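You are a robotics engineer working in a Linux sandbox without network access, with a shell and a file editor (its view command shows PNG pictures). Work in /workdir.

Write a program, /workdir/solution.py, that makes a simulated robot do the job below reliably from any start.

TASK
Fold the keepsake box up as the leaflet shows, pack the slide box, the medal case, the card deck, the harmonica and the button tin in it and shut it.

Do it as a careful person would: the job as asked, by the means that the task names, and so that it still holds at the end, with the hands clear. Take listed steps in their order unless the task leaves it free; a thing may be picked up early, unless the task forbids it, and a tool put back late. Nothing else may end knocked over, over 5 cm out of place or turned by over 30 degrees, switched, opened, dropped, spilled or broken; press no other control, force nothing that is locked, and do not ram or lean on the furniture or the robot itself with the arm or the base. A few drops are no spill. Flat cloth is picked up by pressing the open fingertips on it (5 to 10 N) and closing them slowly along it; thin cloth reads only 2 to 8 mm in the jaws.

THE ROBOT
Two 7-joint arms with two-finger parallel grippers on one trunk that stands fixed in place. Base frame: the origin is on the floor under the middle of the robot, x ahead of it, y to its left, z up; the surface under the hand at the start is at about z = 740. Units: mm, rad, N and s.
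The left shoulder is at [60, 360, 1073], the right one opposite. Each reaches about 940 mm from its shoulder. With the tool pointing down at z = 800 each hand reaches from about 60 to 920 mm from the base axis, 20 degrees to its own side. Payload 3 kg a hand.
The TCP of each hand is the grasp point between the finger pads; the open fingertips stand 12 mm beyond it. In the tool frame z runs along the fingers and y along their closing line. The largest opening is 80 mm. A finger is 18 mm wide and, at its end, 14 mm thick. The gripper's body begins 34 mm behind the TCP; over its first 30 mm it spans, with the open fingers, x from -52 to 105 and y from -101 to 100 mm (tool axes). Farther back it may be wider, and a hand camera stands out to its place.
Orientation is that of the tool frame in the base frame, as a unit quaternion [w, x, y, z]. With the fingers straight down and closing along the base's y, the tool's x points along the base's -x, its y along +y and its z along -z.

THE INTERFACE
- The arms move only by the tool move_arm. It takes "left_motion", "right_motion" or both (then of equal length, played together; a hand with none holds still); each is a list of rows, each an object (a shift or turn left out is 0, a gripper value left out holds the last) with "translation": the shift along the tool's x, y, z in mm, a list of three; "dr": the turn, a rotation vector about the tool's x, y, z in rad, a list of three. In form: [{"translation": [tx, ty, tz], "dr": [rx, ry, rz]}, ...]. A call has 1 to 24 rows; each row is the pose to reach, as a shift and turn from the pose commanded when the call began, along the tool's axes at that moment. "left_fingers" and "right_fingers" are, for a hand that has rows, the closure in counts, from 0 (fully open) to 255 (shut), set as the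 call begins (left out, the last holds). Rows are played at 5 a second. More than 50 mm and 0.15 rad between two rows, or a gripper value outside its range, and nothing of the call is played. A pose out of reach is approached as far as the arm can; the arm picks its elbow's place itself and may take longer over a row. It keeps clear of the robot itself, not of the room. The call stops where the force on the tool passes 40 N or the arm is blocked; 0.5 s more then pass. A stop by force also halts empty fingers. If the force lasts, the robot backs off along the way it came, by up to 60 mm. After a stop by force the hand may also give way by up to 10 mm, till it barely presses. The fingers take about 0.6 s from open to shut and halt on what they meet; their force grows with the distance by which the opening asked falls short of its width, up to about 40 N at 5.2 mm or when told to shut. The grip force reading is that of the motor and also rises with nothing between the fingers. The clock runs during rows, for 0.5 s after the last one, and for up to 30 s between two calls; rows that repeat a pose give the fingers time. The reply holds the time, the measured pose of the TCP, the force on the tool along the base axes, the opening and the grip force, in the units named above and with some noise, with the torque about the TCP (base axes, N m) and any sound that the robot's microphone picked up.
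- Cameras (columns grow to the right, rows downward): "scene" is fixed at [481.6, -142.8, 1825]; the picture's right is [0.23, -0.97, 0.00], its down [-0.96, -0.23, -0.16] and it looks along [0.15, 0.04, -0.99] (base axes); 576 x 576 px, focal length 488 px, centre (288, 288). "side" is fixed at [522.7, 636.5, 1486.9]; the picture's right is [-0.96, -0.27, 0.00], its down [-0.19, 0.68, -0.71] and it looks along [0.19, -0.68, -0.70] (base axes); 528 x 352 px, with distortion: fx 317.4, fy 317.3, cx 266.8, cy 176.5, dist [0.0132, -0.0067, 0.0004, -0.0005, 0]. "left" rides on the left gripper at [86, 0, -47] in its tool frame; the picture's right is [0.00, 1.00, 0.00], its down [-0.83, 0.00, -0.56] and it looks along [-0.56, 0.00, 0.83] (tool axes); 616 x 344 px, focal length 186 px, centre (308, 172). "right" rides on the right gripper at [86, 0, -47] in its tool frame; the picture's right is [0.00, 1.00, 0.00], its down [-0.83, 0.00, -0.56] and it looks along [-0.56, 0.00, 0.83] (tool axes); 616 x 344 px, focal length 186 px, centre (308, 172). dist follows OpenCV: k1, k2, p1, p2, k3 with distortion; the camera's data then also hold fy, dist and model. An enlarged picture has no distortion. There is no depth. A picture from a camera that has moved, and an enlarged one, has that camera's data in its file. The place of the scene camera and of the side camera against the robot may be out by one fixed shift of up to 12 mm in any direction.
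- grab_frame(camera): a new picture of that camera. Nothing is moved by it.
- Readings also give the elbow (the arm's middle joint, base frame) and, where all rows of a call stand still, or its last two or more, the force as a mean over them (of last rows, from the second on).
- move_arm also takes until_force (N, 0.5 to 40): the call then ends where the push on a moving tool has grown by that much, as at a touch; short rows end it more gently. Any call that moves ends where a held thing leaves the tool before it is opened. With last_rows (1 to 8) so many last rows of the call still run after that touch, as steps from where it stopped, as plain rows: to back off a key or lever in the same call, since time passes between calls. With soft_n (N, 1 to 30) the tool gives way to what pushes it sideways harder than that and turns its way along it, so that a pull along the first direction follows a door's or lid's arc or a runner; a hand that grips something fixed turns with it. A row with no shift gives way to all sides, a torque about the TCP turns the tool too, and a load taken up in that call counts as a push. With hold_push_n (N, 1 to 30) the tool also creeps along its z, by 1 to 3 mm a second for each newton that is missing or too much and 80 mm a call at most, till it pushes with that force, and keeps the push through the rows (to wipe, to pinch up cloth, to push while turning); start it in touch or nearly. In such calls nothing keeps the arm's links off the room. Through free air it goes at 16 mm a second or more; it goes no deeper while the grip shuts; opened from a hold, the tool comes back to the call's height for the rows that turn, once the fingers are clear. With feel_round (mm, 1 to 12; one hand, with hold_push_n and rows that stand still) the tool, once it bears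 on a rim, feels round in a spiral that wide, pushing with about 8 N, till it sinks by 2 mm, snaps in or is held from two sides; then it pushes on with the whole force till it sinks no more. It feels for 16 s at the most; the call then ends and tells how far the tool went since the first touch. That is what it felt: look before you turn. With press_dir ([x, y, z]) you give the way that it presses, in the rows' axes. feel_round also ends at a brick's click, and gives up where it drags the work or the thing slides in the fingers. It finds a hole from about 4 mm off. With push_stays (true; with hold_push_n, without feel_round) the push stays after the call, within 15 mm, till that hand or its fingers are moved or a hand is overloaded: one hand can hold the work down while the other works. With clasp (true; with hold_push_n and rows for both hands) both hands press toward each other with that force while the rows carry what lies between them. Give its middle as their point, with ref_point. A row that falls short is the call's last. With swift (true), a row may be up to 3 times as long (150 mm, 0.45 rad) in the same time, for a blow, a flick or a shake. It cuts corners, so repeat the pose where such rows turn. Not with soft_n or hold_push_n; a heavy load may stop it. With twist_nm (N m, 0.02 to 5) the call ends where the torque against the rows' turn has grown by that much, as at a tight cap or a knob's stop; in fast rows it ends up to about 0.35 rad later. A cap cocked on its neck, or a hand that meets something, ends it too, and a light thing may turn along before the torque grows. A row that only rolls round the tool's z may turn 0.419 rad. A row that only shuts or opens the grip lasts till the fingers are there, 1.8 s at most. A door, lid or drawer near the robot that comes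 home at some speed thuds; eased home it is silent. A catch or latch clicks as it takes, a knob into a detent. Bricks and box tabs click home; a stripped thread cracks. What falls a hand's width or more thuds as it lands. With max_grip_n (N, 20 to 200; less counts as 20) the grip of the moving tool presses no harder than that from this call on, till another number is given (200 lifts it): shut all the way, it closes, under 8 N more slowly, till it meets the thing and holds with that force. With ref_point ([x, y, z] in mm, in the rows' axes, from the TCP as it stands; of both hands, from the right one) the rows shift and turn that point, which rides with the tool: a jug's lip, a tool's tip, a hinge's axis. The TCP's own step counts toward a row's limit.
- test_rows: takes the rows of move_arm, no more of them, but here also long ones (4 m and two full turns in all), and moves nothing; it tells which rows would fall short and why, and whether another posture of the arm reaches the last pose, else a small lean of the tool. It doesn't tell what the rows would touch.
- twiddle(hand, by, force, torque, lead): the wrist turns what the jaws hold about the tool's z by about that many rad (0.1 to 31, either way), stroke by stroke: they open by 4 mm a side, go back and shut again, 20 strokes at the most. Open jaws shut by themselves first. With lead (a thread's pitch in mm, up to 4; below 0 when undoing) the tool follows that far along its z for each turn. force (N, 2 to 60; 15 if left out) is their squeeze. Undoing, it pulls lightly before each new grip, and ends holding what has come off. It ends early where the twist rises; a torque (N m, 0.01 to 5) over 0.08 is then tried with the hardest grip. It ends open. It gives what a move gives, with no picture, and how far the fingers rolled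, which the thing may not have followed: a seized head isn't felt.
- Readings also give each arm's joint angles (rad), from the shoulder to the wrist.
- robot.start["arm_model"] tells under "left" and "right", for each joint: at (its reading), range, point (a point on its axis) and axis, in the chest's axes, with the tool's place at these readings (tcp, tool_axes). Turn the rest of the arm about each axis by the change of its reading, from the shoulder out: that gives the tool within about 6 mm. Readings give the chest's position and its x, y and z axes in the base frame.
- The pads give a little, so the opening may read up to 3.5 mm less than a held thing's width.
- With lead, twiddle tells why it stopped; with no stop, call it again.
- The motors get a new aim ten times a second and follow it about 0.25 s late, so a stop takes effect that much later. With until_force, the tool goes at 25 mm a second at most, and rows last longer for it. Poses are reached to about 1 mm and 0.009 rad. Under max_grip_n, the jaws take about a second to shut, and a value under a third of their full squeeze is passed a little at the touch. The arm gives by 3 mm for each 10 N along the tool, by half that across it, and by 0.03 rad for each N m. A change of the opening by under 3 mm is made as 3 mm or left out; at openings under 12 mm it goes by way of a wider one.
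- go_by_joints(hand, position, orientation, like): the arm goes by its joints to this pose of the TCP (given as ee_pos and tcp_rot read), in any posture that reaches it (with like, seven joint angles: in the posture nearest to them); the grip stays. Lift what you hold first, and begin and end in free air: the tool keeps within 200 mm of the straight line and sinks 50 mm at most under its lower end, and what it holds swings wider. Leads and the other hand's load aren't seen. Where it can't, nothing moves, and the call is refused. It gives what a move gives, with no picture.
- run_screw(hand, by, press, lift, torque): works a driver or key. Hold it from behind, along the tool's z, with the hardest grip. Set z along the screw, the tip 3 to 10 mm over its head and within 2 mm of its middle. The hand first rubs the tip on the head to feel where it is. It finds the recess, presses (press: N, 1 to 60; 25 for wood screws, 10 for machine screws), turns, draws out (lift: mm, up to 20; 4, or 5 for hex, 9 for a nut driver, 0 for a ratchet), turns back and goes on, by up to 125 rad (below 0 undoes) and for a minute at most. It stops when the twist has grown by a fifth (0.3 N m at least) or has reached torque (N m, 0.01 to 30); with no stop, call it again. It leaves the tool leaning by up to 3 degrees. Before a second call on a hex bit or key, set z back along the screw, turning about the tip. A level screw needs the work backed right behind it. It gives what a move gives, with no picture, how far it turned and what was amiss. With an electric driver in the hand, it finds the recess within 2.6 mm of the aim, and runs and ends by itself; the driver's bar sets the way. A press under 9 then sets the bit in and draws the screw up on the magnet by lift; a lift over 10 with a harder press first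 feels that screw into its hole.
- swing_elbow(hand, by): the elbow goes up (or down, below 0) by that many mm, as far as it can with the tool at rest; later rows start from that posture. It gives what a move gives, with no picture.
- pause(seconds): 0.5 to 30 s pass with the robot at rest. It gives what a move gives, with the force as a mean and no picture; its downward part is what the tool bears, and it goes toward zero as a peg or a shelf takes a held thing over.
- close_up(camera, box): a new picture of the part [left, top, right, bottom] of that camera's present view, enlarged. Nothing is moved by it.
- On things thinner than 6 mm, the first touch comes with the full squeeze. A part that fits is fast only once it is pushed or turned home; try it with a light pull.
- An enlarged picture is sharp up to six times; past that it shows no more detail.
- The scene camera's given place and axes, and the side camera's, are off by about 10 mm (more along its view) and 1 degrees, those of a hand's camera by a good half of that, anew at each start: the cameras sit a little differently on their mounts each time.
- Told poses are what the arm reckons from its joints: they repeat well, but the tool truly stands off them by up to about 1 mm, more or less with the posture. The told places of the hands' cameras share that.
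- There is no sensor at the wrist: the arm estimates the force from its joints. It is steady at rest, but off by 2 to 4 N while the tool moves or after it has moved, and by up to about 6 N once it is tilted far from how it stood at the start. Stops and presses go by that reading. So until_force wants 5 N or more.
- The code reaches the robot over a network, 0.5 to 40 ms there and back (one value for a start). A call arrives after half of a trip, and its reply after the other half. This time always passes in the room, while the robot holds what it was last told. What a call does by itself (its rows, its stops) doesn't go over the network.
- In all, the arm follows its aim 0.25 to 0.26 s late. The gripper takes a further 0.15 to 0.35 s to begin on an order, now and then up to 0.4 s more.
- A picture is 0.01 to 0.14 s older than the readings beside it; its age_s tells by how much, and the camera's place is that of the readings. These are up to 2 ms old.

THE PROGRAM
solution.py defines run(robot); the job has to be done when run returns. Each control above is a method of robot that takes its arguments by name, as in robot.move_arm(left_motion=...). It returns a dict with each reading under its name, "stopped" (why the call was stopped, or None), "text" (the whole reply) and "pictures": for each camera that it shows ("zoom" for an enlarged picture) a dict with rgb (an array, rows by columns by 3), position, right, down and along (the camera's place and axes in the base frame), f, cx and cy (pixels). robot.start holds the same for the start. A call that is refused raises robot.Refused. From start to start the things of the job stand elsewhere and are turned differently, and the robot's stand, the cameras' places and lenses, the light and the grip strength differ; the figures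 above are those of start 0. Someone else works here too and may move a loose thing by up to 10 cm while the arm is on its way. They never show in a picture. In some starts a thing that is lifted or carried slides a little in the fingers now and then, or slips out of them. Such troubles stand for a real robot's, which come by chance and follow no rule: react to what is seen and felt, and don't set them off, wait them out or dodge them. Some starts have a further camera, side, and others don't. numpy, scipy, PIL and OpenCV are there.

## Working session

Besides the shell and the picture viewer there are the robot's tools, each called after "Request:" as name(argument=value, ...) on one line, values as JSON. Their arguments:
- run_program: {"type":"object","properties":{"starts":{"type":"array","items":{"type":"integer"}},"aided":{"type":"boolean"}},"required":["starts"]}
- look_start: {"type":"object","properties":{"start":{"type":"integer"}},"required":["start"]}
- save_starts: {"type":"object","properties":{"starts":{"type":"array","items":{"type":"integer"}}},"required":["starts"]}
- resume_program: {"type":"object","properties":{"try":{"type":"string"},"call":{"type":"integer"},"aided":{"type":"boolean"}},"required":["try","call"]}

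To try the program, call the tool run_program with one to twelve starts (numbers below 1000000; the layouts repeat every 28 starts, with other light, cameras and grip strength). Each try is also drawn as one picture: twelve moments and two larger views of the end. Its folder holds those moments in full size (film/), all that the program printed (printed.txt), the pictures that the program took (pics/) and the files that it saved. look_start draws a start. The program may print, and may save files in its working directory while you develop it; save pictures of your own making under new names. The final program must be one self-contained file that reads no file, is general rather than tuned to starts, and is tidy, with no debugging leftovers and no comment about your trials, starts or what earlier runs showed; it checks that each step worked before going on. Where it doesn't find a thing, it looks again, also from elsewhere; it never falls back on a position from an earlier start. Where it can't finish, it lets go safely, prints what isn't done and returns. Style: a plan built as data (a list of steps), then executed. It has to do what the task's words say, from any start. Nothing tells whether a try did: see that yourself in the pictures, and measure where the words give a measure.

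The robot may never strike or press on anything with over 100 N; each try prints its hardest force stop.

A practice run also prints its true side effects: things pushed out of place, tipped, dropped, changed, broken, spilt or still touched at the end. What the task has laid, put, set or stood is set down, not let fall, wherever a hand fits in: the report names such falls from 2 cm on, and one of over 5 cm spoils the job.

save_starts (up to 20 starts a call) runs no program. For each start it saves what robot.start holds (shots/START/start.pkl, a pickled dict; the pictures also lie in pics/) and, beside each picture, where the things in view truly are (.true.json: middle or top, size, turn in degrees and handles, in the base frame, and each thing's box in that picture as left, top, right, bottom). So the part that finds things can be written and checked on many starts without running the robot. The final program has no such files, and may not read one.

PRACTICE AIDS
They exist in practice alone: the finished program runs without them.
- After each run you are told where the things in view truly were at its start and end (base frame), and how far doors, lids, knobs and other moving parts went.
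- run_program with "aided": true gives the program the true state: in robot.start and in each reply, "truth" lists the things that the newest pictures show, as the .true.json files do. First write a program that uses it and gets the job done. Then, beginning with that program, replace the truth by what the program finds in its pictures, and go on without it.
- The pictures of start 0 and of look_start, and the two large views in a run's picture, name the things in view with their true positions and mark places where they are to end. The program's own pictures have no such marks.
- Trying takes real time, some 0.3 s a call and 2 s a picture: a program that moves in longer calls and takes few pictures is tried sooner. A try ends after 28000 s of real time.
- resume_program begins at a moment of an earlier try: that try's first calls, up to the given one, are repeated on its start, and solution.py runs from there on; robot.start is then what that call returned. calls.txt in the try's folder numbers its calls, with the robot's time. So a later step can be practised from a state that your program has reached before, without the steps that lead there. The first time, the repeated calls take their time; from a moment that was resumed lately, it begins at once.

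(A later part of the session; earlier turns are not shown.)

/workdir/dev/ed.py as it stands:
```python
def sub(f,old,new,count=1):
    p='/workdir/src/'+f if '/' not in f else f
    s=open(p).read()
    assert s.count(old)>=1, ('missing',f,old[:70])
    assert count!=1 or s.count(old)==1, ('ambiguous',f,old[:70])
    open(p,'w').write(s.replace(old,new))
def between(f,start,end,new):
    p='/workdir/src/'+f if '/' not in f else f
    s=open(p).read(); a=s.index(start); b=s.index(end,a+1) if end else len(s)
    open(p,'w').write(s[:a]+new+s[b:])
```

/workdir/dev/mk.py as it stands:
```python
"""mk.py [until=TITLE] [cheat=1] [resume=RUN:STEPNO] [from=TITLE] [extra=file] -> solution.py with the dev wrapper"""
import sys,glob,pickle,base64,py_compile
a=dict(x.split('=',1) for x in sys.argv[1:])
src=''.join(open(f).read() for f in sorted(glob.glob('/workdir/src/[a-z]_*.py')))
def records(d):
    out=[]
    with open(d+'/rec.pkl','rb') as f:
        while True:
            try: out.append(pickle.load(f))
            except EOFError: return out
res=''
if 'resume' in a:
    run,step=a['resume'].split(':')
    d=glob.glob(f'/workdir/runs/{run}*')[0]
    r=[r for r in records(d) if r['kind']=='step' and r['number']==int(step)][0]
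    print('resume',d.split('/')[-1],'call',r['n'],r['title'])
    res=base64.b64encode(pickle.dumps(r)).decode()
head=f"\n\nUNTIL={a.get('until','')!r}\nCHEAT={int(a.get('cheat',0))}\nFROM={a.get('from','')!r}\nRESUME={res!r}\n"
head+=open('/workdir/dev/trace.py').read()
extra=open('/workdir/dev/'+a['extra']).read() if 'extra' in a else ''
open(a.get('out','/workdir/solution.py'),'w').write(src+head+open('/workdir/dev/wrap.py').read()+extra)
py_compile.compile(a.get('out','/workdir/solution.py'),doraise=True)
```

```bash
cd /workdir; grep -n "hold(b" dev/e*.py | cut -c1-220 | tail -20; grep -n "def raise_lid" -A28 dev/fold.py | cut -c1-260 | tail -60; grep -n "def shut_lid" -A32 dev/fold.py | cut -c1-260 | tail -40
```

```text
dev/e10.py:10:    hold(b,'right',B,0,-135,180)
dev/e10.py:13:    hold(b,'left',B,0,220,90)
dev/e10.py:16:    hold(b,'left',B,0,85,90,P=28)
dev/e11.py:4:    hold(b,'left',B,0,85,90,P=28)
dev/e13.py:4:    hold(b,'left',B,0,240,90)
dev/e14.py:10:    hold(b,'right',B,0,-135,180)
dev/e14.py:14:    hold(b,'left',B,0,220,90)
dev/e14.py:18:    hold(b,'left',B,0,85,90,P=28)
dev/e15.py:6:    hold(b,'left',B,0,220,90)
dev/e15.py:10:    hold(b,'left',B,0,85,90,P=28)
dev/e16.py:8:    hold(b,'left',B,0,85,90,P=28)
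dev/e21.py:5:    hold(b,'right',B,0,187,-90,P=23)
dev/e21.py:9:    hold(b,'right',B,-65,205,180,P=23)
310:def raise_lid(b,h,B,top=56):
311-    def pose(th,up=0): return lidpt(B,th,0,203-3,30+up),B.R@rv([1,0,0],th*1.12+4)@DOWN
312-    b.move({h:[pose(0,70)]},{h:40}); b.move({h:[pose(0)]}); b.move({h:[pose(0)]*6},{h:0},max_grip_n=20); log=[b.gap(h)]
313-    b.call('grab_frame',camera='side')
314-    for th in (10,25,40,top):
315-        b.move({h:[pose(x) for x in np.linspace(th-15 if th>10 else 0,th,4)[1:]]},step=12); log.append(f'{th}:{lid_state(b)} F{b.force(h)}')
316-    b.call('pause',seconds=4)
317-    b.move({h:[pose(x) for x in np.linspace(top,18,6)[1:]]},step=12); b.move({h:[pose(18)]*4},{h:60}); b.move({h:[pose(18,55)]}); print(log,lid_state(b))
318-def push_lid(b,h,B,th0):
319-    def pose(th,phi,r,lam,off=0):
320-        R=B.R@rv([1,0,0],-lam)@rz(90)@DOWN; k=np.sign((B.R.T@R[:,0])[1])
321-        return lidpt(B,th,phi,r,-1.5-off)-R@np.array([-k*8.75,0,11.7]),R
322-    p,R=pose(th0,0,179,45,16)
323-    b.move({h:[(p+B.R@[0,60,150],R),(p+B.R@[0,60,10],R)]},{h:0}); b.move({h:[(p,R)]}); b.call('grab_frame',camera='side')
324-    def leg(ws,step=15):
325-        b.move({h:[pose(*w) for w in ws]},step=step); print(ws[-1],lid_state(b),b.force(h),b.force('right'),b.last.get('heard',''))
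326-    leg([(th,0,179,45,max(0,(45-th)/3)) for th in np.linspace(th0,50,6)])
327-    leg([(th,0,179,45-(th-50)*0.5) for th in (60,70,80,90)])
328-    leg([(90,phi,179,25) for phi in (6,12)])
329-    return pose,leg
330-LAY=[('medal case',43,42,90,44),('harmonica',-35,69,0,27),('slide box',38,-39,90,54),('card deck',-39,-35,0,56),('button tin',-41,24,90,50)]
331-def wrap(a,m=180): return (a+m/2)%m-m/2
332-def nearer(b,h,name):
333-    t=b.truth[name]; c=np.array(t['centre']); d=(c-SH[h])*[1,1,0]; r=np.linalg.norm(d); d/=r
334-    if r<780: return
335-    tau=np.clip((r-770)/3.3,8,35); az=np.degrees(np.arctan2(d[1],d[0])); R=rz(az)@rv([0,1,0],-tau)@DOWN
336-    top=np.array([c[0],c[1],740+t['size'][2]]); p=top-R@np.array([8.75,0,11.7])
337-    b.move({h:[(p+[0,0,100]-30*d,R)]},{h:0}); b.move({h:[(p+[0,0,15],R),(p+[0,0,2],R)]}); hp(b,h,[b.cmd[h]]*8,n=10)
338-    p=b.pose(h)[0]-[0,0,3]; print('press',b.force(h)); b.cmd[h]=b.pose(h)
371:def shut_lid(b,B,th0,f0):
372-    h,k='right','left'
373-    def say(t): print(t,np.round(b.force(h)).astype(int),np.round(b.force(k)).astype(int),short(b))
374-    def fl(th,phi,lam,tilt,up=0):
375-        q=np.array([106.5,1.5])+51.1*E2(th)+203.5*E2(th+phi)+(30+up)*E2(90+lam)
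376-        return B.P(-30,*q),B.R@rv([1,0,0],lam)@rv([0,1,0],-tilt)@DOWN
377-    l0=th0+f0-90+15
378-    b.go(k,[450,520,950],B.O(-60),gap=0)
379-    b.move({h:[fl(th0,0,l0,15,70)]},{h:50}); b.call('grab_frame',camera='side'); b.move({h:[fl(th0,0,l0,15)]}); b.move({h:[b.cmd[h]]*6},{h:0},max_grip_n=20); say(b.gap(h))
380-    for a in (30,50,70,88):
381-        b.move({h:[fl(t,10*min(1,t/25),l0+(50-l0)*(t-th0)/(88-th0),15) for t in np.linspace(max(th0,a-20),a,5)[1:]]},step=12); say(a)
382-    b.move({k:[back_pose(B,220,130,55)]}); b.move({k:[back_pose(B,120,112,55),back_pose(B,102.5,112,55)]},step=12); say('backed')
383-    b.move({h:[b.cmd[h]]*4},{h:60}); say('let go'); b.move({h:[fl(88,10,50,15,55)]},{h:80}); say('CALL %d'%b.n)
384-    S=lambda phi,**kw:straddle(B,phi,105,g=80,**kw)[0]
385-    p,R=S(1,a=18,lam=-8); b.move({h:[(p+[0,0,70],R)]}); b.call('grab_frame',camera='side'); b.move({h:[(p,R)]},step=12); say('astride')
386-    b.move({h:[S(x,a=18+(x-1)*.2,lam=-8) for x in (8,16,24,32)]},step=12); say(32)
387-    b.move({k:[back_pose(B,122,112,55),back_pose(B,122,40,35,30),back_pose(B,109.3,40,35,30)]},step=12); say('CALL %d'%b.n)
388-    b.move({h:[S(x,a=24+(x-32)*.5,lam=-8+(x-32)*.5) for x in (40,48,56,62,68)]},step=12); b.call('grab_frame',camera='side'); say(68)
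389-    for phi,f,g in ((70,105,62),(70,105,None),(75,105,None),(79,104,None),(82,102,None),(83.5,100,None)):
390-        q,g=straddle(B,phi,f,g=g); b.move({h:[q]*2},{h:g},step=10,astep=0.06); say((phi,round(g)))
391-    q,g=straddle(B,83.5,100,g=g+8); b.move({h:[q]*3},{h:g}); say('open'); b.rise(h,[0,0,45]); say('CALL %d'%b.n)
392-    R=B.O(0); b.move({h:[(B.P(0,-70,130),R)]},{h:0})
393-    for z in (80,70,64,59,56,54,52.5,51):
394-        b.move({h:[(B.P(0,-70,z+11.7),R)]},step=6); say(z)
395-        if b.force(h)[2]>12: break
396-    b.call('pause',seconds=4); b.rise(h,[0,-100,150]); say('up'); b.rise(k,[0,60,0]); b.rise(k,[0,100,150]); b.call('grab_frame',camera='side'); say('clear'); b.call('pause',seconds=20); b.call('grab_frame',camera='scene'); say('end')
```

```bash
cd /workdir; python3 dev/mk.py cheat=1
```

```text
(no output)
```

Request:
run_program(starts=[0,3,5,10,12], aided=true)

```text
start 0: the program ran to its end; ended at 528 s after 400 calls; force stops 1, the hardest at 40 N; side effects: none; picture: runs/081_start0/film.png
truly, at the start (base frame, mm): keepsake box middle [678.0, -171.0, 741.0], turned 12.0 degrees; slide box middle [614.0, 346.0, 750.0], turned 165.0 degrees; keepsake box inside top [678.0, -169.0, 743.0], turned 12.0 degrees; medal case middle [750.0, 326.0, 750.0], turned -110.0 degrees; card deck middle [568.0, -459.0, 749.0], turned -84.0 degrees; harmonica middle [729.0, -497.0, 749.0], turned 48.0 degrees; button tin middle [844.0, -459.0, 750.0], turned 35.0 degrees; keepsake box left lid wing middle [510.0, 63.0, 741.0], turned to 0.0 degrees (shut 90.0, open 0.0); keepsake box lid middle [626.0, 83.0, 741.0], turned to 0.0 degrees (shut 90.0, open 0.0); keepsake box left back ear middle [527.0, -68.0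, 741.0], turned to 0.0 degrees (shut 90.0, open 0.0); keepsake box back wall middle [652.0, -41.0, 741.0], turned to -0.0 degrees (shut 90.0, open 0.0); keepsake box lid flap middle [601.0, 203.0, 741.0], turned to 0.0 degrees (shut 90.0, open 0.0); keepsake box right lid wing middle [740.0, 110.0, 741.0], turned to 0.0 degrees (shut 90.0, open 0.0); keepsake box left front ear middle [581.0, -326.0, 741.0], turned to -0.0 degrees (shut 90.0, open 0.0); keepsake box left side middle [554.0, -197.0, 741.0], turned to 0.0 degrees (shut 90.0, open 0.0); keepsake box right back ear middle [776.0, -16.0, 741.0], turned to 0.0 degrees (shut 90.0, open 0.0)
truly, at the end (base frame, mm): keepsake box middle [615.0, -28.0, 742.0], turned 1.0 degrees; slide box middle [620.0, 455.0, 750.0], turned -180.0 degrees; keepsake box inside top [615.0, -26.0, 743.0], turned 1.0 degrees; medal case middle [784.0, 426.0, 750.0], turned 180.0 degrees; card deck middle [568.0, -459.0, 749.0], turned -84.0 degrees; harmonica middle [729.0, -497.0, 749.0], turned 48.0 degrees; button tin middle [844.0, -459.0, 750.0], turned 35.0 degrees; keepsake box right side middle [719.0, -26.0, 767.0], turned to 83.4 degrees (shut 90.0, open 0.0); keepsake box lid middle [611.0, 232.0, 741.0], turned to 0.0 degrees (shut 90.0, open 0.0); keepsake box back wall middle [613.0, 105.0, 742.0], turned to -0.0 degrees (shut 90.0, open 0.0); keepsake box left lid wing middle [494.0, 233.0, 742.0], turned to 0.1 degrees (shut 90.0, open 0.0); keepsake box right back ear middle [738.0, 98.0, 764.0], turned to -45.2 degrees (shut 90.0, open 0.0); keepsake box right front ear middle [742.0, -150.0, 764.0], turned to -45.2 degrees (shut 90.0, open 0.0); keepsake box right lid wing middle [728.0, 237.0, 742.0],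 turned to 0.1 degrees (shut 90.0, open 0.0); keepsake box left back ear middle [502.0, 103.0, 765.0], turned to 0.0 degrees (shut 90.0, open 0.0); keepsake box lid flap middle [609.0, 354.0, 742.0], turned to 0.0 degrees (shut 90.0, open 0.0)
truly, parts that move: keepsake box left lid wing turns from 90 (shut) to 0 (open) degrees: 0 at the start, 0 to 0.1 on the way, 0.1 at the end; keepsake box lid turns from 90 (shut) to 0 (open) degrees: 0 at the start, 0 to 0.1 on the way, 0 at the end; keepsake box left back ear turns from 90 (shut) to 0 (open) degrees: 0 at the start, 0 to 0 on the way, 0 at the end; keepsake box back wall turns from 90 (shut) to 0 (open) degrees: -0 at the start, -0.1 to -0 on the way, -0 at the end; keepsake box lid flap turns from 90 (shut) to 0 (open) degrees: 0 at the start, 0 to 0 on the way, 0 at the end; keepsake box right lid wing turns from 90 (shut) to 0 (open) degrees: 0 at the start, 0 to 0.1 on the way, 0.1 at the end; keepsake box left front ear turns from 90 (shut) to 0 (open) degrees: -0 at the start, -0 to -0 on the way, -0 at the end; keepsake box left side turns from 90 (shut) to 0 (open) degrees: 0 at the start, 0 to 121.3 on the way, 69.5 at the end
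GAVE UP crease the side walls upright the far side leans out call 398 t 526

start 3: the program ran to its end; ended at 10 s after 9 calls; force stops 3, the hardest at 50 N; side effects: none; picture: runs/081_start3/film.png
truly, at the start (base frame, mm): keepsake box middle [671.0, 14.0, 741.0], turned -13.0 degrees; slide box middle [556.0, 502.0, 750.0], turned 146.0 degrees; keepsake box inside top [671.0, 16.0, 743.0], turned -13.0 degrees; medal case middle [727.0, 562.0, 750.0], turned -13.0 degrees; card deck middle [598.0, -293.0, 749.0], turned -10.0 degrees; harmonica middle [734.0, -314.0, 749.0], turned 112.0 degrees; button tin middle [853.0, -152.0, 750.0], turned -177.0 degrees; keepsake box left front ear middle [518.0, -87.0, 741.0], turned to -0.0 degrees (shut 90.0, open 0.0); keepsake box inner wall middle [629.0, -171.0, 741.0], turned to 0.0 degrees (shut 90.0, open 0.0); keepsake box wall top middle [635.0, -143.0, 741.0], turned to -0.0 degrees (shut 90.0, open 0.0); keepsake box front wall middle [642.0, -115.0, 741.0], turned to -0.0 degrees (shut 90.0, open 0.0); keepsake box left lid wing middle [615.0, 296.0, 741.0], turned to 0.0 degrees (shut 90.0, open 0.0); keepsake box left side middle [547.0, 42.0, 741.0], turned to 0.0 degrees (shut 90.0, open 0.0); keepsake box lid middle [728.0, 267.0, 741.0], turned to 0.0 degrees (shut 90.0, open 0.0); keepsake box left back ear middle [576.0, 171.0, 741.0], turned to 0.0 degrees (shut 90.0, open 0.0); keepsake box lid flap middle [755.0, 387.0, 741.0], turned to 0.0 degrees (shut 90.0, open 0.0)
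truly, at the end (base frame, mm): keepsake box middle [671.0, 14.0, 741.0], turned -13.0 degrees; slide box middle [556.0, 502.0, 750.0], turned 146.0 degrees; keepsake box inside top [671.0, 16.0, 743.0], turned -13.0 degrees; medal case middle [727.0, 562.0, 750.0], turned -13.0 degrees; card deck middle [598.0, -293.0, 749.0], turned -10.0 degrees; harmonica middle [734.0, -314.0, 749.0], turned 112.0 degrees; button tin middle [853.0, -152.0, 750.0], turned -177.0 degrees; keepsake box left back ear middle [576.0, 171.0, 741.0], turned to 0.0 degrees (shut 90.0, open 0.0); keepsake box left lid wing middle [615.0, 296.0, 741.0], turned to 0.0 degrees (shut 90.0, open 0.0); keepsake box left side middle [547.0, 42.0, 741.0], turned to 0.0 degrees (shut 90.0, open 0.0); keepsake box back wall middle [700.0, 143.0, 741.0], turned to -0.0 degrees (shut 90.0, open 0.0); keepsake box lid middle [728.0, 267.0, 741.0], turned to 0.0 degrees (shut 90.0, open 0.0); keepsake box inner wall middle [629.0, -171.0, 741.0], turned to 0.0 degrees (shut 90.0, open 0.0); keepsake box lid flap middle [755.0, 387.0, 741.0], turned to 0.0 degrees (shut 90.0, open 0.0)
truly, parts that move: keepsake box left front ear turns from 90 (shut) to 0 (open) degrees: -0 at the start, -0 to -0 on the way, -0 at the end; keepsake box inner wall turns from 90 (shut) to 0 (open) degrees: 0 at the start, 0 to 0 on the way, 0 at the end; keepsake box wall top turns from 90 (shut) to 0 (open) degrees: -0 at the start, -0 to -0 on the way, -0 at the end; keepsake box front wall turns from 90 (shut) to 0 (open) degrees: -0 at the start, -0 to -0 on the way, -0 at the end; keepsake box left lid wing turns from 90 (shut) to 0 (open) degrees: 0 at the start, 0 to 0 on the way, 0 at the end; keepsake box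 left side turns from 90 (shut) to 0 (open) degrees: 0 at the start, 0 to 0 on the way, 0 at the end; keepsake box lid turns from 90 (shut) to 0 (open) degrees: 0 at the start, 0 to 0 on the way, 0 at the end; keepsake box left back ear turns from 90 (shut) to 0 (open) degrees: 0 at the start, 0 to 0 on the way, 0 at the end
GAVE UP tune the left camera stopped in row 1 (right hand): the force on the tool passed its limit at 44 N (the readings are from after the stop); the commanded pose is now the measured one call 9 t 10

start 5: the program ran to its end; ended at 511 s after 378 calls; force stops 1, the hardest at 43 N; side effects: none; picture: runs/081_start5/film.png
truly, at the start (base frame, mm): keepsake box middle [604.0, -97.0, 741.0], turned -6.0 degrees; slide box middle [520.0, 317.0, 750.0], turned -32.0 degrees; keepsake box inside top [604.0, -95.0, 743.0], turned -6.0 degrees; medal case middle [684.0, 371.0, 750.0], turned -71.0 degrees; card deck middle [502.0, -373.0, 749.0], turned -84.0 degrees; harmonica middle [858.0, -383.0, 749.0], turned 59.0 degrees; button tin middle [606.0, -476.0, 750.0], turned -9.0 degrees; keepsake box left front ear middle [464.0, -216.0, 741.0], turned to -0.0 degrees (shut 90.0, open 0.0); keepsake box wall top middle [588.0, -257.0, 741.0], turned to -0.0 degrees (shut 90.0, open 0.0); keepsake box inner wall middle [585.0, -285.0, 741.0], turned to 0.0 degrees (shut 90.0, open 0.0); keepsake box front wall middle [591.0, -228.0, 741.0], turned to -0.0 degrees (shut 90.0, open 0.0); keepsake box left side middle [477.0, -84.0, 741.0], turned to 0.0 degrees (shut 90.0, open 0.0); keepsake box left back ear middle [490.0, 47.0, 741.0], turned to 0.0 degrees (shut 90.0, open 0.0); keepsake box left lid wing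 middle [512.0, 176.0, 741.0], turned to 0.0 degrees (shut 90.0, open 0.0); keepsake box back wall middle [616.0, 35.0, 741.0], turned to -0.0 degrees (shut 90.0, open 0.0); keepsake box lid middle [629.0, 161.0, 741.0], turned to 0.0 degrees (shut 90.0, open 0.0)
truly, at the end (base frame, mm): keepsake box middle [594.0, -32.0, 742.0], turned 0.0 degrees; slide box middle [515.0, 455.0, 750.0], turned 0.0 degrees; keepsake box inside top [594.0, -30.0, 743.0], turned 0.0 degrees; medal case middle [633.0, 454.0, 750.0], turned 0.0 degrees; card deck middle [502.0, -373.0, 749.0], turned -84.0 degrees; harmonica middle [858.0, -383.0, 749.0], turned 59.0 degrees; button tin middle [606.0, -476.0, 750.0], turned -9.0 degrees; keepsake box right side middle [698.0, -32.0, 767.0], turned to 83.4 degrees (shut 90.0, open 0.0); keepsake box lid middle [594.0, 228.0, 741.0], turned to 0.0 degrees (shut 90.0, open 0.0); keepsake box back wall middle [594.0, 101.0, 742.0], turned to -0.0 degrees (shut 90.0, open 0.0); keepsake box left lid wing middle [477.0, 231.0, 742.0], turned to 0.1 degrees (shut 90.0, open 0.0); keepsake box right back ear middle [718.0, 91.0, 764.0], turned to -45.2 degrees (shut 90.0, open 0.0); keepsake box right front ear middle [718.0, -156.0, 764.0], turned to -45.1 degrees (shut 90.0, open 0.0); keepsake box right lid wing middle [712.0, 231.0, 742.0], turned to 0.0 degrees (shut 90.0, open 0.0); keepsake box left back ear middle [483.0, 100.0, 765.0], turned to 0.0 degrees (shut 90.0, open 0.0); keepsake box lid flap middle [594.0, 350.0, 742.0], turned to 0.0 degrees (shut 90.0, open 0.0)
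truly, parts that move: keepsake box left front ear turns from 90 (shut) to 0 (open) degrees: -0 at the start, -0 to -0 on the way, -0 at the end; keepsake box wall top turns from 90 (shut) to 0 (open) degrees: -0 at the start, -0 to -0 on the way, -0 at the end; keepsake box inner wall turns from 90 (shut) to 0 (open) degrees: 0 at the start, 0 to 0 on the way, -0 at the end; keepsake box front wall turns from 90 (shut) to 0 (open) degrees: -0 at the start, -0 to 0.3 on the way, 0 at the end; keepsake box left side turns from 90 (shut) to 0 (open) degrees: 0 at the start, 0 to 121 on the way, 68.8 at the end; keepsake box left back ear turns from 90 (shut) to 0 (open) degrees: 0 at the start, 0 to 0 on the way, 0 at the end; keepsake box left lid wing turns from 90 (shut) to 0 (open) degrees: 0 at the start, 0 to 0.1 on the way, 0.1 at the end; keepsake box back wall turns from 90 (shut) to 0 (open) degrees: -0 at the start, -0.2 to -0 on the way, -0 at the end
GAVE UP crease the side walls upright the far side leans out call 376 t 508

start 10: the program ran to its end; ended at 543 s after 405 calls; force stops 2, the hardest at 40 N; side effects: none; picture: runs/081_start10/film.png
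truly, at the start (base frame, mm): keepsake box middle [622.0, -43.0, 741.0], turned -4.0 degrees; slide box middle [656.0, 464.0, 750.0], turned 52.0 degrees; keepsake box inside top [622.0, -42.0, 743.0], turned -4.0 degrees; medal case middle [811.0, 419.0, 750.0], turned -10.0 degrees; card deck middle [537.0, -503.0, 749.0], turned -175.0 degrees; harmonica middle [652.0, -360.0, 749.0], turned 114.0 degrees; button tin middle [883.0, -291.0, 750.0], turned -138.0 degrees; keepsake box inner wall middle [607.0, -232.0, 741.0], turned to 0.0 degrees (shut 90.0, open 0.0); keepsake box left front ear middle [485.0, -166.0, 741.0], turned to -0.0 degrees (shut 90.0, open 0.0); keepsake box wall top middle [610.0, -204.0, 741.0], turned to -0.0 degrees (shut 90.0, open 0.0); keepsake box left back ear middle [505.0, 97.0, 741.0], turned to 0.0 degrees (shut 90.0, open 0.0); keepsake box back wall middle [632.0, 88.0, 741.0], turned to -0.0 degrees (shut 90.0, open 0.0); keepsake box front wall middle [612.0, -175.0, 741.0], turned to -0.0 degrees (shut 90.0, open 0.0); keepsake box left lid wing middle [524.0, 227.0, 741.0], turned to 0.0 degrees (shut 90.0, open 0.0); keepsake box lid middle [641.0, 215.0, 741.0], turned to 0.0 degrees (shut 90.0, open 0.0); keepsake box left side middle [495.0, -34.0, 741.0], turned to 0.0 degrees (shut 90.0, open 0.0)
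truly, at the end (base frame, mm): keepsake box middle [603.0, -30.0, 742.0], turned 1.0 degrees; slide box middle [656.0, 464.0, 750.0], turned 52.0 degrees; keepsake box inside top [603.0, -28.0, 743.0], turned 1.0 degrees; medal case middle [811.0, 419.0, 750.0], turned -10.0 degrees; card deck middle [537.0, -503.0, 749.0], turned -175.0 degrees; harmonica middle [652.0, -360.0, 749.0], turned 114.0 degrees; button tin middle [883.0, -291.0, 750.0], turned -138.0 degrees; keepsake box right side middle [707.0, -29.0, 767.0], turned to 83.4 degrees (shut 90.0, open 0.0); keepsake box lid middle [600.0, 230.0, 741.0], turned to 0.0 degrees (shut 90.0, open 0.0); keepsake box back wall middle [602.0, 103.0, 742.0], turned to -0.0 degrees (shut 90.0, open 0.0); keepsake box left lid wing middle [483.0, 232.0, 742.0], turned to 0.1 degrees (shut 90.0, open 0.0); keepsake box right front ear middle [729.0, -152.0, 764.0], turned to -45.1 degrees (shut 90.0, open 0.0); keepsake box right back ear middle [726.0, 95.0, 764.0], turned to -45.2 degrees (shut 90.0, open 0.0); keepsake box right lid wing middle [718.0, 234.0, 742.0], turned to 0.1 degrees (shut 90.0, open 0.0); keepsake box left back ear middle [491.0, 101.0, 765.0], turned to -0.0 degrees (shut 90.0, open 0.0); keepsake box lid flap middle [599.0, 352.0, 742.0], turned to 0.0 degrees (shut 90.0, open 0.0)
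truly, parts that move: keepsake box inner wall turns from 90 (shut) to 0 (open) degrees: 0 at the start, 0 to 0 on the way, 0 at the end; keepsake box left front ear turns from 90 (shut) to 0 (open) degrees: -0 at the start, -0 to -0 on the way, -0 at the end; keepsake box wall top turns from 90 (shut) to 0 (open) degrees: -0 at the start, -0 to -0 on the way, 0 at the end; keepsake box left back ear turns from 90 (shut) to 0 (open) degrees: 0 at the start, 0 to 0 on the way, -0 at the end; keepsake box back wall turns from 90 (shut) to 0 (open) degrees: -0 at the start, -0 to 0.1 on the way, -0 at the end; keepsake box front wall turns from 90 (shut) to 0 (open) degrees: -0 at the start, -0 to 0.1 on the way, 0.1 at the end; keepsake box left lid wing turns from 90 (shut) to 0 (open) degrees: 0 at the start, 0 to 0.1 on the way, 0.1 at the end; keepsake box lid turns from 90 (shut) to 0 (open) degrees: 0 at the start, 0 to 0 on the way, 0 at the end
GAVE UP crease the side walls upright the far side leans out call 403 t 540

start 12: the program ran to its end; ended at 245 s after 185 calls; force stops 0; side effects: none; picture: runs/081_start12/film.png
truly, at the start (base frame, mm): keepsake box middle [708.0, 6.0, 741.0], turned -173.0 degrees; slide box middle [570.0, 421.0, 750.0], turned 119.0 degrees; keepsake box inside top [708.0, 4.0, 743.0], turned -173.0 degrees; medal case middle [722.0, 385.0, 750.0], turned 34.0 degrees; card deck middle [524.0, -358.0, 749.0], turned 102.0 degrees; harmonica middle [511.0, -193.0, 749.0], turned 77.0 degrees; button tin middle [907.0, -398.0, 750.0], turned 85.0 degrees; keepsake box right lid wing middle [623.0, -269.0, 741.0], turned to 0.0 degrees (shut 90.0, open 0.0); keepsake box right front ear middle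 [566.0, 122.0, 741.0], turned to -0.0 degrees (shut 90.0, open 0.0); keepsake box lid middle [739.0, -252.0, 741.0], turned to 0.0 degrees (shut 90.0, open 0.0); keepsake box right back ear middle [598.0, -140.0, 741.0], turned to 0.0 degrees (shut 90.0, open 0.0); keepsake box inner wall middle [685.0, 194.0, 741.0], turned to 0.0 degrees (shut 90.0, open 0.0); keepsake box wall top middle [688.0, 166.0, 741.0], turned to -0.0 degrees (shut 90.0, open 0.0); keepsake box front wall middle [692.0, 137.0, 741.0], turned to -0.0 degrees (shut 90.0, open 0.0); keepsake box lid flap middle [754.0, -373.0, 741.0], turned to 0.0 degrees (shut 90.0, open 0.0); keepsake box right side middle [582.0, -10.0, 741.0], turned to 0.0 degrees (shut 90.0, open 0.0)
truly, at the end (base frame, mm): keepsake box middle [730.0, 11.0, 742.0], turned -176.0 degrees; slide box middle [570.0, 421.0, 750.0], turned 119.0 degrees; keepsake box inside top [730.0, 10.0, 743.0], turned -176.0 degrees; medal case middle [722.0, 385.0, 750.0], turned 34.0 degrees; card deck middle [531.0, -558.0, 749.0], turned 180.0 degrees; harmonica middle [591.0, -471.0, 749.0], turned 0.0 degrees; button tin middle [907.0, -398.0, 750.0], turned 85.0 degrees; keepsake box left side middle [857.0, 19.0, 742.0], turned to 0.1 degrees (shut 90.0, open 0.0); keepsake box front wall middle [722.0, 143.0, 742.0], turned to 0.0 degrees (shut 90.0, open 0.0); keepsake box left front ear middle [849.0, 151.0, 742.0], turned to 0.0 degrees (shut 90.0, open 0.0); keepsake box back wall middle [738.0, -121.0, 742.0], turned to -0.0 degrees (shut 90.0, open 0.0); keepsake box left back ear middle [865.0, -112.0, 742.0], turned to 0.0 degrees (shut 90.0, open 0.0); keepsake box right side middle [614.0, 4.0, 763.0], turned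 to 55.3 degrees (shut 90.0, open 0.0); keepsake box wall top middle [720.0, 172.0, 742.0], turned to 0.0 degrees (shut 90.0, open 0.0); leaflet middle [1014.0, 72.0, 873.0], turned -87.0 degrees; keepsake box inner wall middle [718.0, 200.0, 742.0], turned to 0.0 degrees (shut 90.0, open 0.0)
truly, parts that move: keepsake box right lid wing turns from 90 (shut) to 0 (open) degrees: 0 at the start, 0 to 0 on the way, 0 at the end; keepsake box right front ear turns from 90 (shut) to 0 (open) degrees: -0 at the start, -0 to -0 on the way, -0 at the end; keepsake box lid turns from 90 (shut) to 0 (open) degrees: 0 at the start, 0 to 0 on the way, 0 at the end; keepsake box right back ear turns from 90 (shut) to 0 (open) degrees: 0 at the start, 0 to 0 on the way, -0 at the end; keepsake box inner wall turns from 90 (shut) to 0 (open) degrees: 0 at the start, 0 to 0 on the way, 0 at the end; keepsake box wall top turns from 90 (shut) to 0 (open) degrees: -0 at the start, -0 to -0 on the way, 0 at the end; keepsake box front wall turns from 90 (shut) to 0 (open) degrees: -0 at the start, -0 to -0 on the way, 0 at the end; keepsake box lid flap turns from 90 (shut) to 0 (open) degrees: 0 at the start, 0 to 0 on the way, 0 at the end
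GAVE UP raise the near side wall out of reach call 183 t 243
```

```bash
cd /workdir; for s in 3 12 10; do echo == $s; grep -v "sight\|> take\|lower\|spare_place\|< put_down" runs/081_start$s/log.txt | cut -c1-200; done
```

```text
== 3
#0 0s STEP 0 find the blank (real 0)
#6 5s   found [0.7] at 673 18 -12.9 err 2.3 4.1 0.1 |  gain {'left': 2.4134615384615383, 'right': 2.471153846153846}
#6 5s STEP 1 tune the left camera (real 5)
#7 8s   STOP move_arm stopped in row 8 (right hand): the force on the tool passed its limit at 40 N (the readings are | T 671 14 -13 
#7 8s  > let_go
#7 8s  < let_go T 671 14 -13 
#8 9s   STOP move_arm stopped in row 1 (right hand): the force on the tool passed its limit at 50 N (the readings are | T 671 14 -13 
#8 9s  > let_go
#8 9s  < let_go T 671 14 -13 
#9 10s   STOP move_arm stopped in row 1 (right hand): the force on the tool passed its limit at 44 N (the readings are | T 671 14 -13 
#9 10s  > let_go
#9 10s  < let_go T 671 14 -13 
#9 10s GAVE UP stopped in row 1 (right hand): the force on the tool passed its limit at 44 N (the readings are from after the stop); the commanded pose is now the measured one
#9 10s  > let_go
#9 10s  < let_go T 671 14 -13 
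== 12
#0 0s STEP 0 find the blank (real 0)
#6 5s   found [0.9] at 703 -1 -6.7 err -5.2 4.9 0.3 |  gain {'left': 2.25, 'right': 2.125}
#6 5s STEP 1 tune the left camera (real 5)
#19 22s   tuned left [0.99, 0.99, 0.99] at 708 -5 -6.8 err 0.1 1.0 0.2 |  mount [0.47, 2.76, 0.76, 0.01, -0.33, -0.22] cast [0.06, -0.0]
#19 22s STEP 2 tune the right camera (real 16)
#32 43s   tuned right [0.99, 0.99, 0.99] at 707 -4 -6.8 err -1.2 2.0 0.2 |  mount [1.37, 4.1, -1.8, 0.08, -0.19, 0.03] cast [0.01, 0.01]
#32 43s STEP 3 find the keepsakes (real 29)
#38 50s   edge 450.0 work [600. -30.   0.]
#38 50s STEP 4 make room (real 33)
#45 61s  < take True T 708 -6 -7 
#45 61s  > put_down left harmonica [590.0, 470.0, 0.0]
#48 67s   STOP move_arm stopped in row 6 (right hand): the force on the tool changed by as much as was asked; the comma | T 708 -6 -7 
#58 80s  < take True T 708 -6 -7 
#58 80s  > put_down left card deck [530.0, 560.0, 0.0]
#61 86s   STOP move_arm stopped in row 6 (right hand): the force on the tool changed by as much as was asked; the comma | T 708 -6 -7 
#65 91s STEP 5 raise the near side wall (real 61)
#73 102s   measure ok [1.0] 0.1s at 707 -0 -6.8 err -0.5 5.6 0.2 | nbe=-1/0
#73 102s   CHEAT ['y']
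#73 102s  > climb
#94 131s  < climb T 710 -5 -7 NS=13
#102 138s   measure ok [1.0] 0.1s at 708 -3 -6.5 err -0.4 4.5 0.5 | NS=13/13
#102 138s   CHEAT ['y']
#102 138s  > climb
#125 173s  < climb T 710 -6 -7 NS=21
#133 180s   measure ok [0.98] 0.1s at 706 -4 -6.3 err -0.9 5.2 -0.3 | NS=21/21 nbe=2/0
#133 180s   CHEAT ['y']
#133 180s  > climb
#162 218s  < climb T 717 -8 -5 NS=75
#171 225s   measure ok [0.79, 0.96] 0.4s at 730 -5 -3.5 err -0.1 5.9 0.5 | NS=56/55
#171 225s   CHEAT ['y']
#172 228s   extra {'left hand out of reach, approached as far as the arm can': 'row 5 (row 5: the arm is stretched; short by 9.0 mm and 0.0 rad)'}
#172 228s  > let_go
#175 233s  < let_go T 730 -11 -4 NS=55
#176 234s   extra {'left hand out of reach, approached as far as the arm can': 'row 1 (row 1: the arm is stretched; short by 28.0 mm and 0.0 rad)'}
#176 234s  > let_go
#179 239s  < let_go T 730 -11 -4 NS=55
#180 239s   extra {'left hand out of reach, approached as far as the arm can': 'row 1 (row 1: the arm is stretched; short by 25.0 mm and 0.0 rad)'}
#180 239s  > let_go
#183 243s  < let_go T 730 -11 -4 NS=55
#183 243s GAVE UP out of reach
#183 243s  > let_go
#185 245s  < let_go T 730 -11 -4 NS=55
== 10
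#0 0s STEP 0 find the blank (real 0)
#6 5s   found [0.66] at 619 -40 -5.1 err -2.9 2.6 -1.1 |  gain {'left': 1.923076923076923, 'right': 1.923076923076923}
#6 5s STEP 1 tune the left camera (real 5)
#19 24s   tuned left [0.99, 0.99, 0.99] at 622 -44 -4.2 err 0.2 -0.7 -0.2 |  mount [-5.48, -0.34, 0.23, -0.15, -0.39, 0.89] cast [0.09, 0.02]
#19 24s STEP 2 tune the right camera (real 17)
#32 44s   tuned right [0.99, 0.99, 0.99] at 622 -44 -4.3 err 0.1 -0.5 -0.3 |  mount [3.28, -0.57, 8.22, 0.05, -0.89, -0.51] cast [0.06, 0.02]
#32 44s STEP 3 find the keepsakes (real 30)
#38 52s   edge 450.0 work [600. -30.   0.]
#38 52s STEP 4 make room (real 35)
#38 52s STEP 5 raise the near side wall (real 35)
#45 61s   measure ok [0.94] 0.1s at 622 -44 -4.4 err 0.1 -0.8 -0.4 | 
#45 61s  > climb
#61 81s  < climb T 621 -43 -4 NS=3
#70 89s   measure ok [0.97] 0.1s at 622 -44 -3.9 err 0.8 -0.1 0.1 | NS=3/3
#70 89s  > climb
#80 100s   STOP move_arm stopped in row 1 (right hand): the force on the tool passed its limit at 40 N (the readings are | T 627 -44 -4 NS=5
#88 108s   measure ok [1.0] 0.1s at 628 -44 -3.8 err 0.5 -0.2 0.2 | NS=5/5
#88 108s  > climb
#99 124s   STOP move_arm stopped in row 3 (right hand): the force on the tool passed its limit at 40 N (the readings are | T 634 -43 -4 NS=5
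#107 132s   measure ok [0.99] 0.1s at 633 -43 -3.6 err 0.5 -0.2 0.4 | NS=5/5
#107 132s  > climb
#131 174s  < climb T 634 -42 -4 NS=24
#139 181s   measure ok [0.87] 0.1s at 633 -46 -3.5 err -0.2 -1.2 -0.5 | NS=36/24 nbe=-4/-0
#139 181s   CHEAT ['near side']
#139 181s  > climb
#163 214s  < climb T 643 -44 -3 NS=67
#172 222s   measure ok [0.9] 0.1s at 658 -48 -1.0 err 0.9 -0.5 0.0 | NS=52/50 nbe=-8/-0
#172 222s   CHEAT ['near back ear']
#178 227s   measure ok [1.0] 0.1s at 658 -47 -0.9 err 1.0 -0.1 0.1 | NS=53/50 nbe=-1/-0
#178 227s  > sweep 124.4
#192 246s  < sweep 124 T 662 -47 -1 NS=70
#200 253s   measure ok [1.0] 0.1s at 659 -49 -1.0 err 0.4 -0.7 0.0 | NS=71/70
#200 253s STEP 6 draw the blank into reach (real 232)
#203 255s   measure ok [1.0] 0.0s at 659 -49 -1.0 err 0.4 -0.5 0.0 | NS=70/70
#213 268s   measure ok [1.0] 0.0s at 599 -31 -0.2 err -0.0 -0.9 -0.2 | NS=70/70
#213 268s STEP 7 raise the far side wall (real 248)
#219 273s   measure ok [0.95] 0.1s at 599 -31 -0.2 err 0.5 -1.0 -0.2 | NS=71/70
#219 273s  > climb
#237 308s  < climb T 597 -31 0 NS=69 FS=5
#246 316s   measure ok [0.93] 0.2s at 591 -32 -0.2 err 0.1 -1.2 -0.2 | NS=71/69 FS=5/5
#246 316s  > climb
#270 362s  < climb T 590 -31 0 NS=69 FS=25
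#278 369s   measure ok [0.78, 0.91] 0.3s at 581 -34 -0.3 err 0.2 -2.1 -0.3 | NS=71/69 FS=24/25
#278 369s  > sweep 124.4
#295 391s  < sweep 124 T 578 -31 0 NS=69 FS=69
#303 398s   measure ok [0.9] 0.1s at 579 -34 -0.3 err -0.2 -1.5 -0.3 | NS=72/69 FS=68/69
#303 398s STEP 8 crease the side walls upright (real 386)
#306 402s   measure ok [1.0] 0.0s at 578 -34 -0.2 err -0.5 -1.7 -0.2 | NS=71/69 FS=68/69
#316 414s   measure ok [1.0] 0.0s at 600 -30 -0.1 err -0.4 -0.8 -0.1 | NS=71/70 FS=68/69
#318 419s  > hold_down left 0 240
#321 424s   measure ok [1.0] 0.0s at 601 -29 0.1 err 0.6 -0.1 0.1 | NS=70/70 FS=69/69
#323 428s   extra {'left_still pressing with': 25}
#323 428s  < hold_down T 600 -29 0 NS=70 FS=69
#324 432s   extra {'left_still pressing with': 25}
#325 433s   extra {'left_still pressing with': 25}
#327 435s   extra {'left_still pressing with': 25}
#328 436s   extra {'left_still pressing with': 25}
#329 436s   measure ok [0.96] 0.1s at 600 -32 -0.2 err -0.4 -2.8 -0.2 | NS=72/nan FS=68/69
#329 436s  > press_over right 160
#330 437s   extra {'left_still pressing with': 25}
#331 440s   extra {'left_still pressing with': 25}
#332 441s   extra {'left_still pressing with': 25}
#333 442s   extra {'left_still pressing with': 25}
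#334 444s   extra {'left_still pressing with': 25}
#335 445s   extra {'left_still pressing with': 25}
#336 446s   extra {'left_still pressing with': 25}
#337 447s   extra {'left_still pressing with': 25}
#338 448s   extra {'left_still pressing with': 25}
#339 449s   extra {'left_still pressing with': 25}
#340 450s   extra {'left_still pressing with': 25}
#341 451s   extra {'left_still pressing with': 25}
#342 452s   extra {'left_still pressing with': 25}
#343 454s   extra {'left_still pressing with': 25}
#344 455s   extra {'left_still pressing with': 25}
#345 456s   extra {'left_still pressing with': 25}
#346 460s   extra {'left_still pressing with': 25}
#347 464s   extra {'left_still pressing with': 25}
#348 465s   extra {'left_still pressing with': 25}
#348 465s  < press_over T 602 -30 0 FS=83 ffe=-42 fbe=-42
#349 468s   extra {'left_still pressing with': 25}
#350 469s   extra {'left_still pressing with': 25}
#352 470s   extra {'left_still pressing with': 25}
#353 471s   extra {'left_still pressing with': 25}
#354 471s   measure ok [0.94] 0.2s at 601 -30 -0.0 err -1.0 0.2 -0.0 | NS=72/nan nbe=-2/-0 FS=82/83 ffe=0/-42 fbe=-43/-42
#354 471s   CHEAT ['far front ear']
#354 471s  > press_over right 164
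#355 473s   extra {'left_still pressing with': 25}
#356 475s   extra {'left_still pressing with': 25}
#357 476s   extra {'left_still pressing with': 25}
#358 477s   extra {'left_still pressing with': 25}
#359 478s   extra {'left_still pressing with': 25}
#360 480s   extra {'left_still pressing with': 25}
#361 481s   extra {'left_still pressing with': 25}
#362 482s   extra {'left_still pressing with': 25}
#363 483s   extra {'left_still pressing with': 25}
#364 484s   extra {'left_still pressing with': 25}
#365 485s   extra {'left_still pressing with': 25}
#366 486s   extra {'left_still pressing with': 25}
#367 488s   extra {'left_still pressing with': 25}
#368 489s   extra {'left_still pressing with': 25}
#369 490s   extra {'left_still pressing with': 25}
#370 494s   extra {'left_still pressing with': 25}
#371 499s   extra {'left_still pressing with': 25}
#372 500s   extra {'left_still pressing with': 25}
#372 500s  < press_over T 603 -30 0 FS=83 ffe=-45 fbe=-45
#373 501s   extra {'left_still pressing with': 25}
#374 502s   extra {'left_still pressing with': 25}
#376 504s   extra {'left_still pressing with': 25}
#377 505s   extra {'left_still pressing with': 25}
#378 505s   measure ok [0.98] 0.1s at 602 -30 0.1 err -0.5 0.0 0.1 | NS=72/nan nbe=-2/-0 FS=82/83 ffe=-44/-45 fbe=-43/-45
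#378 505s  > press_over right 168
#379 507s   extra {'left_still pressing with': 25}
#380 509s   extra {'left_still pressing with': 25}
#381 510s   extra {'left_still pressing with': 25}
#382 512s   extra {'left_still pressing with': 25}
#383 513s   extra {'left_still pressing with': 25}
#384 514s   extra {'left_still pressing with': 25}
#385 515s   extra {'left_still pressing with': 25}
#386 516s   extra {'left_still pressing with': 25}
#387 517s   extra {'left_still pressing with': 25}
#388 518s   extra {'left_still pressing with': 25}
#389 519s   extra {'left_still pressing with': 25}
#390 520s   extra {'left_still pressing with': 25}
#391 522s   extra {'left_still pressing with': 25}
#392 523s   extra {'left_still pressing with': 25}
#393 524s   extra {'left_still pressing with': 25}
#394 525s   extra {'left_still pressing with': 25}
#395 530s   extra {'left_still pressing with': 25}
#396 534s   extra {'left_still pressing with': 25}
#397 535s   extra {'left_still pressing with': 25}
#397 535s  < press_over T 604 -30 0 FS=83 ffe=-45 fbe=-45
#398 537s   extra {'left_still pressing with': 25}
#399 538s   extra {'left_still pressing with': 25}
#401 540s   extra {'left_still pressing with': 25}
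#402 540s   extra {'left_still pressing with': 25}
#403 540s   measure ok [0.94] 0.1s at 603 -30 0.2 err -1.1 -0.2 0.2 | NS=73/nan nbe=-2/-0 FS=82/83 ffe=-44/-45 fbe=-42/-45
#403 540s GAVE UP the far side leans out
#403 540s  > let_go
#405 543s  < let_go T 603 -30 1 FS=83 ffe=-45 fbe=-45
```

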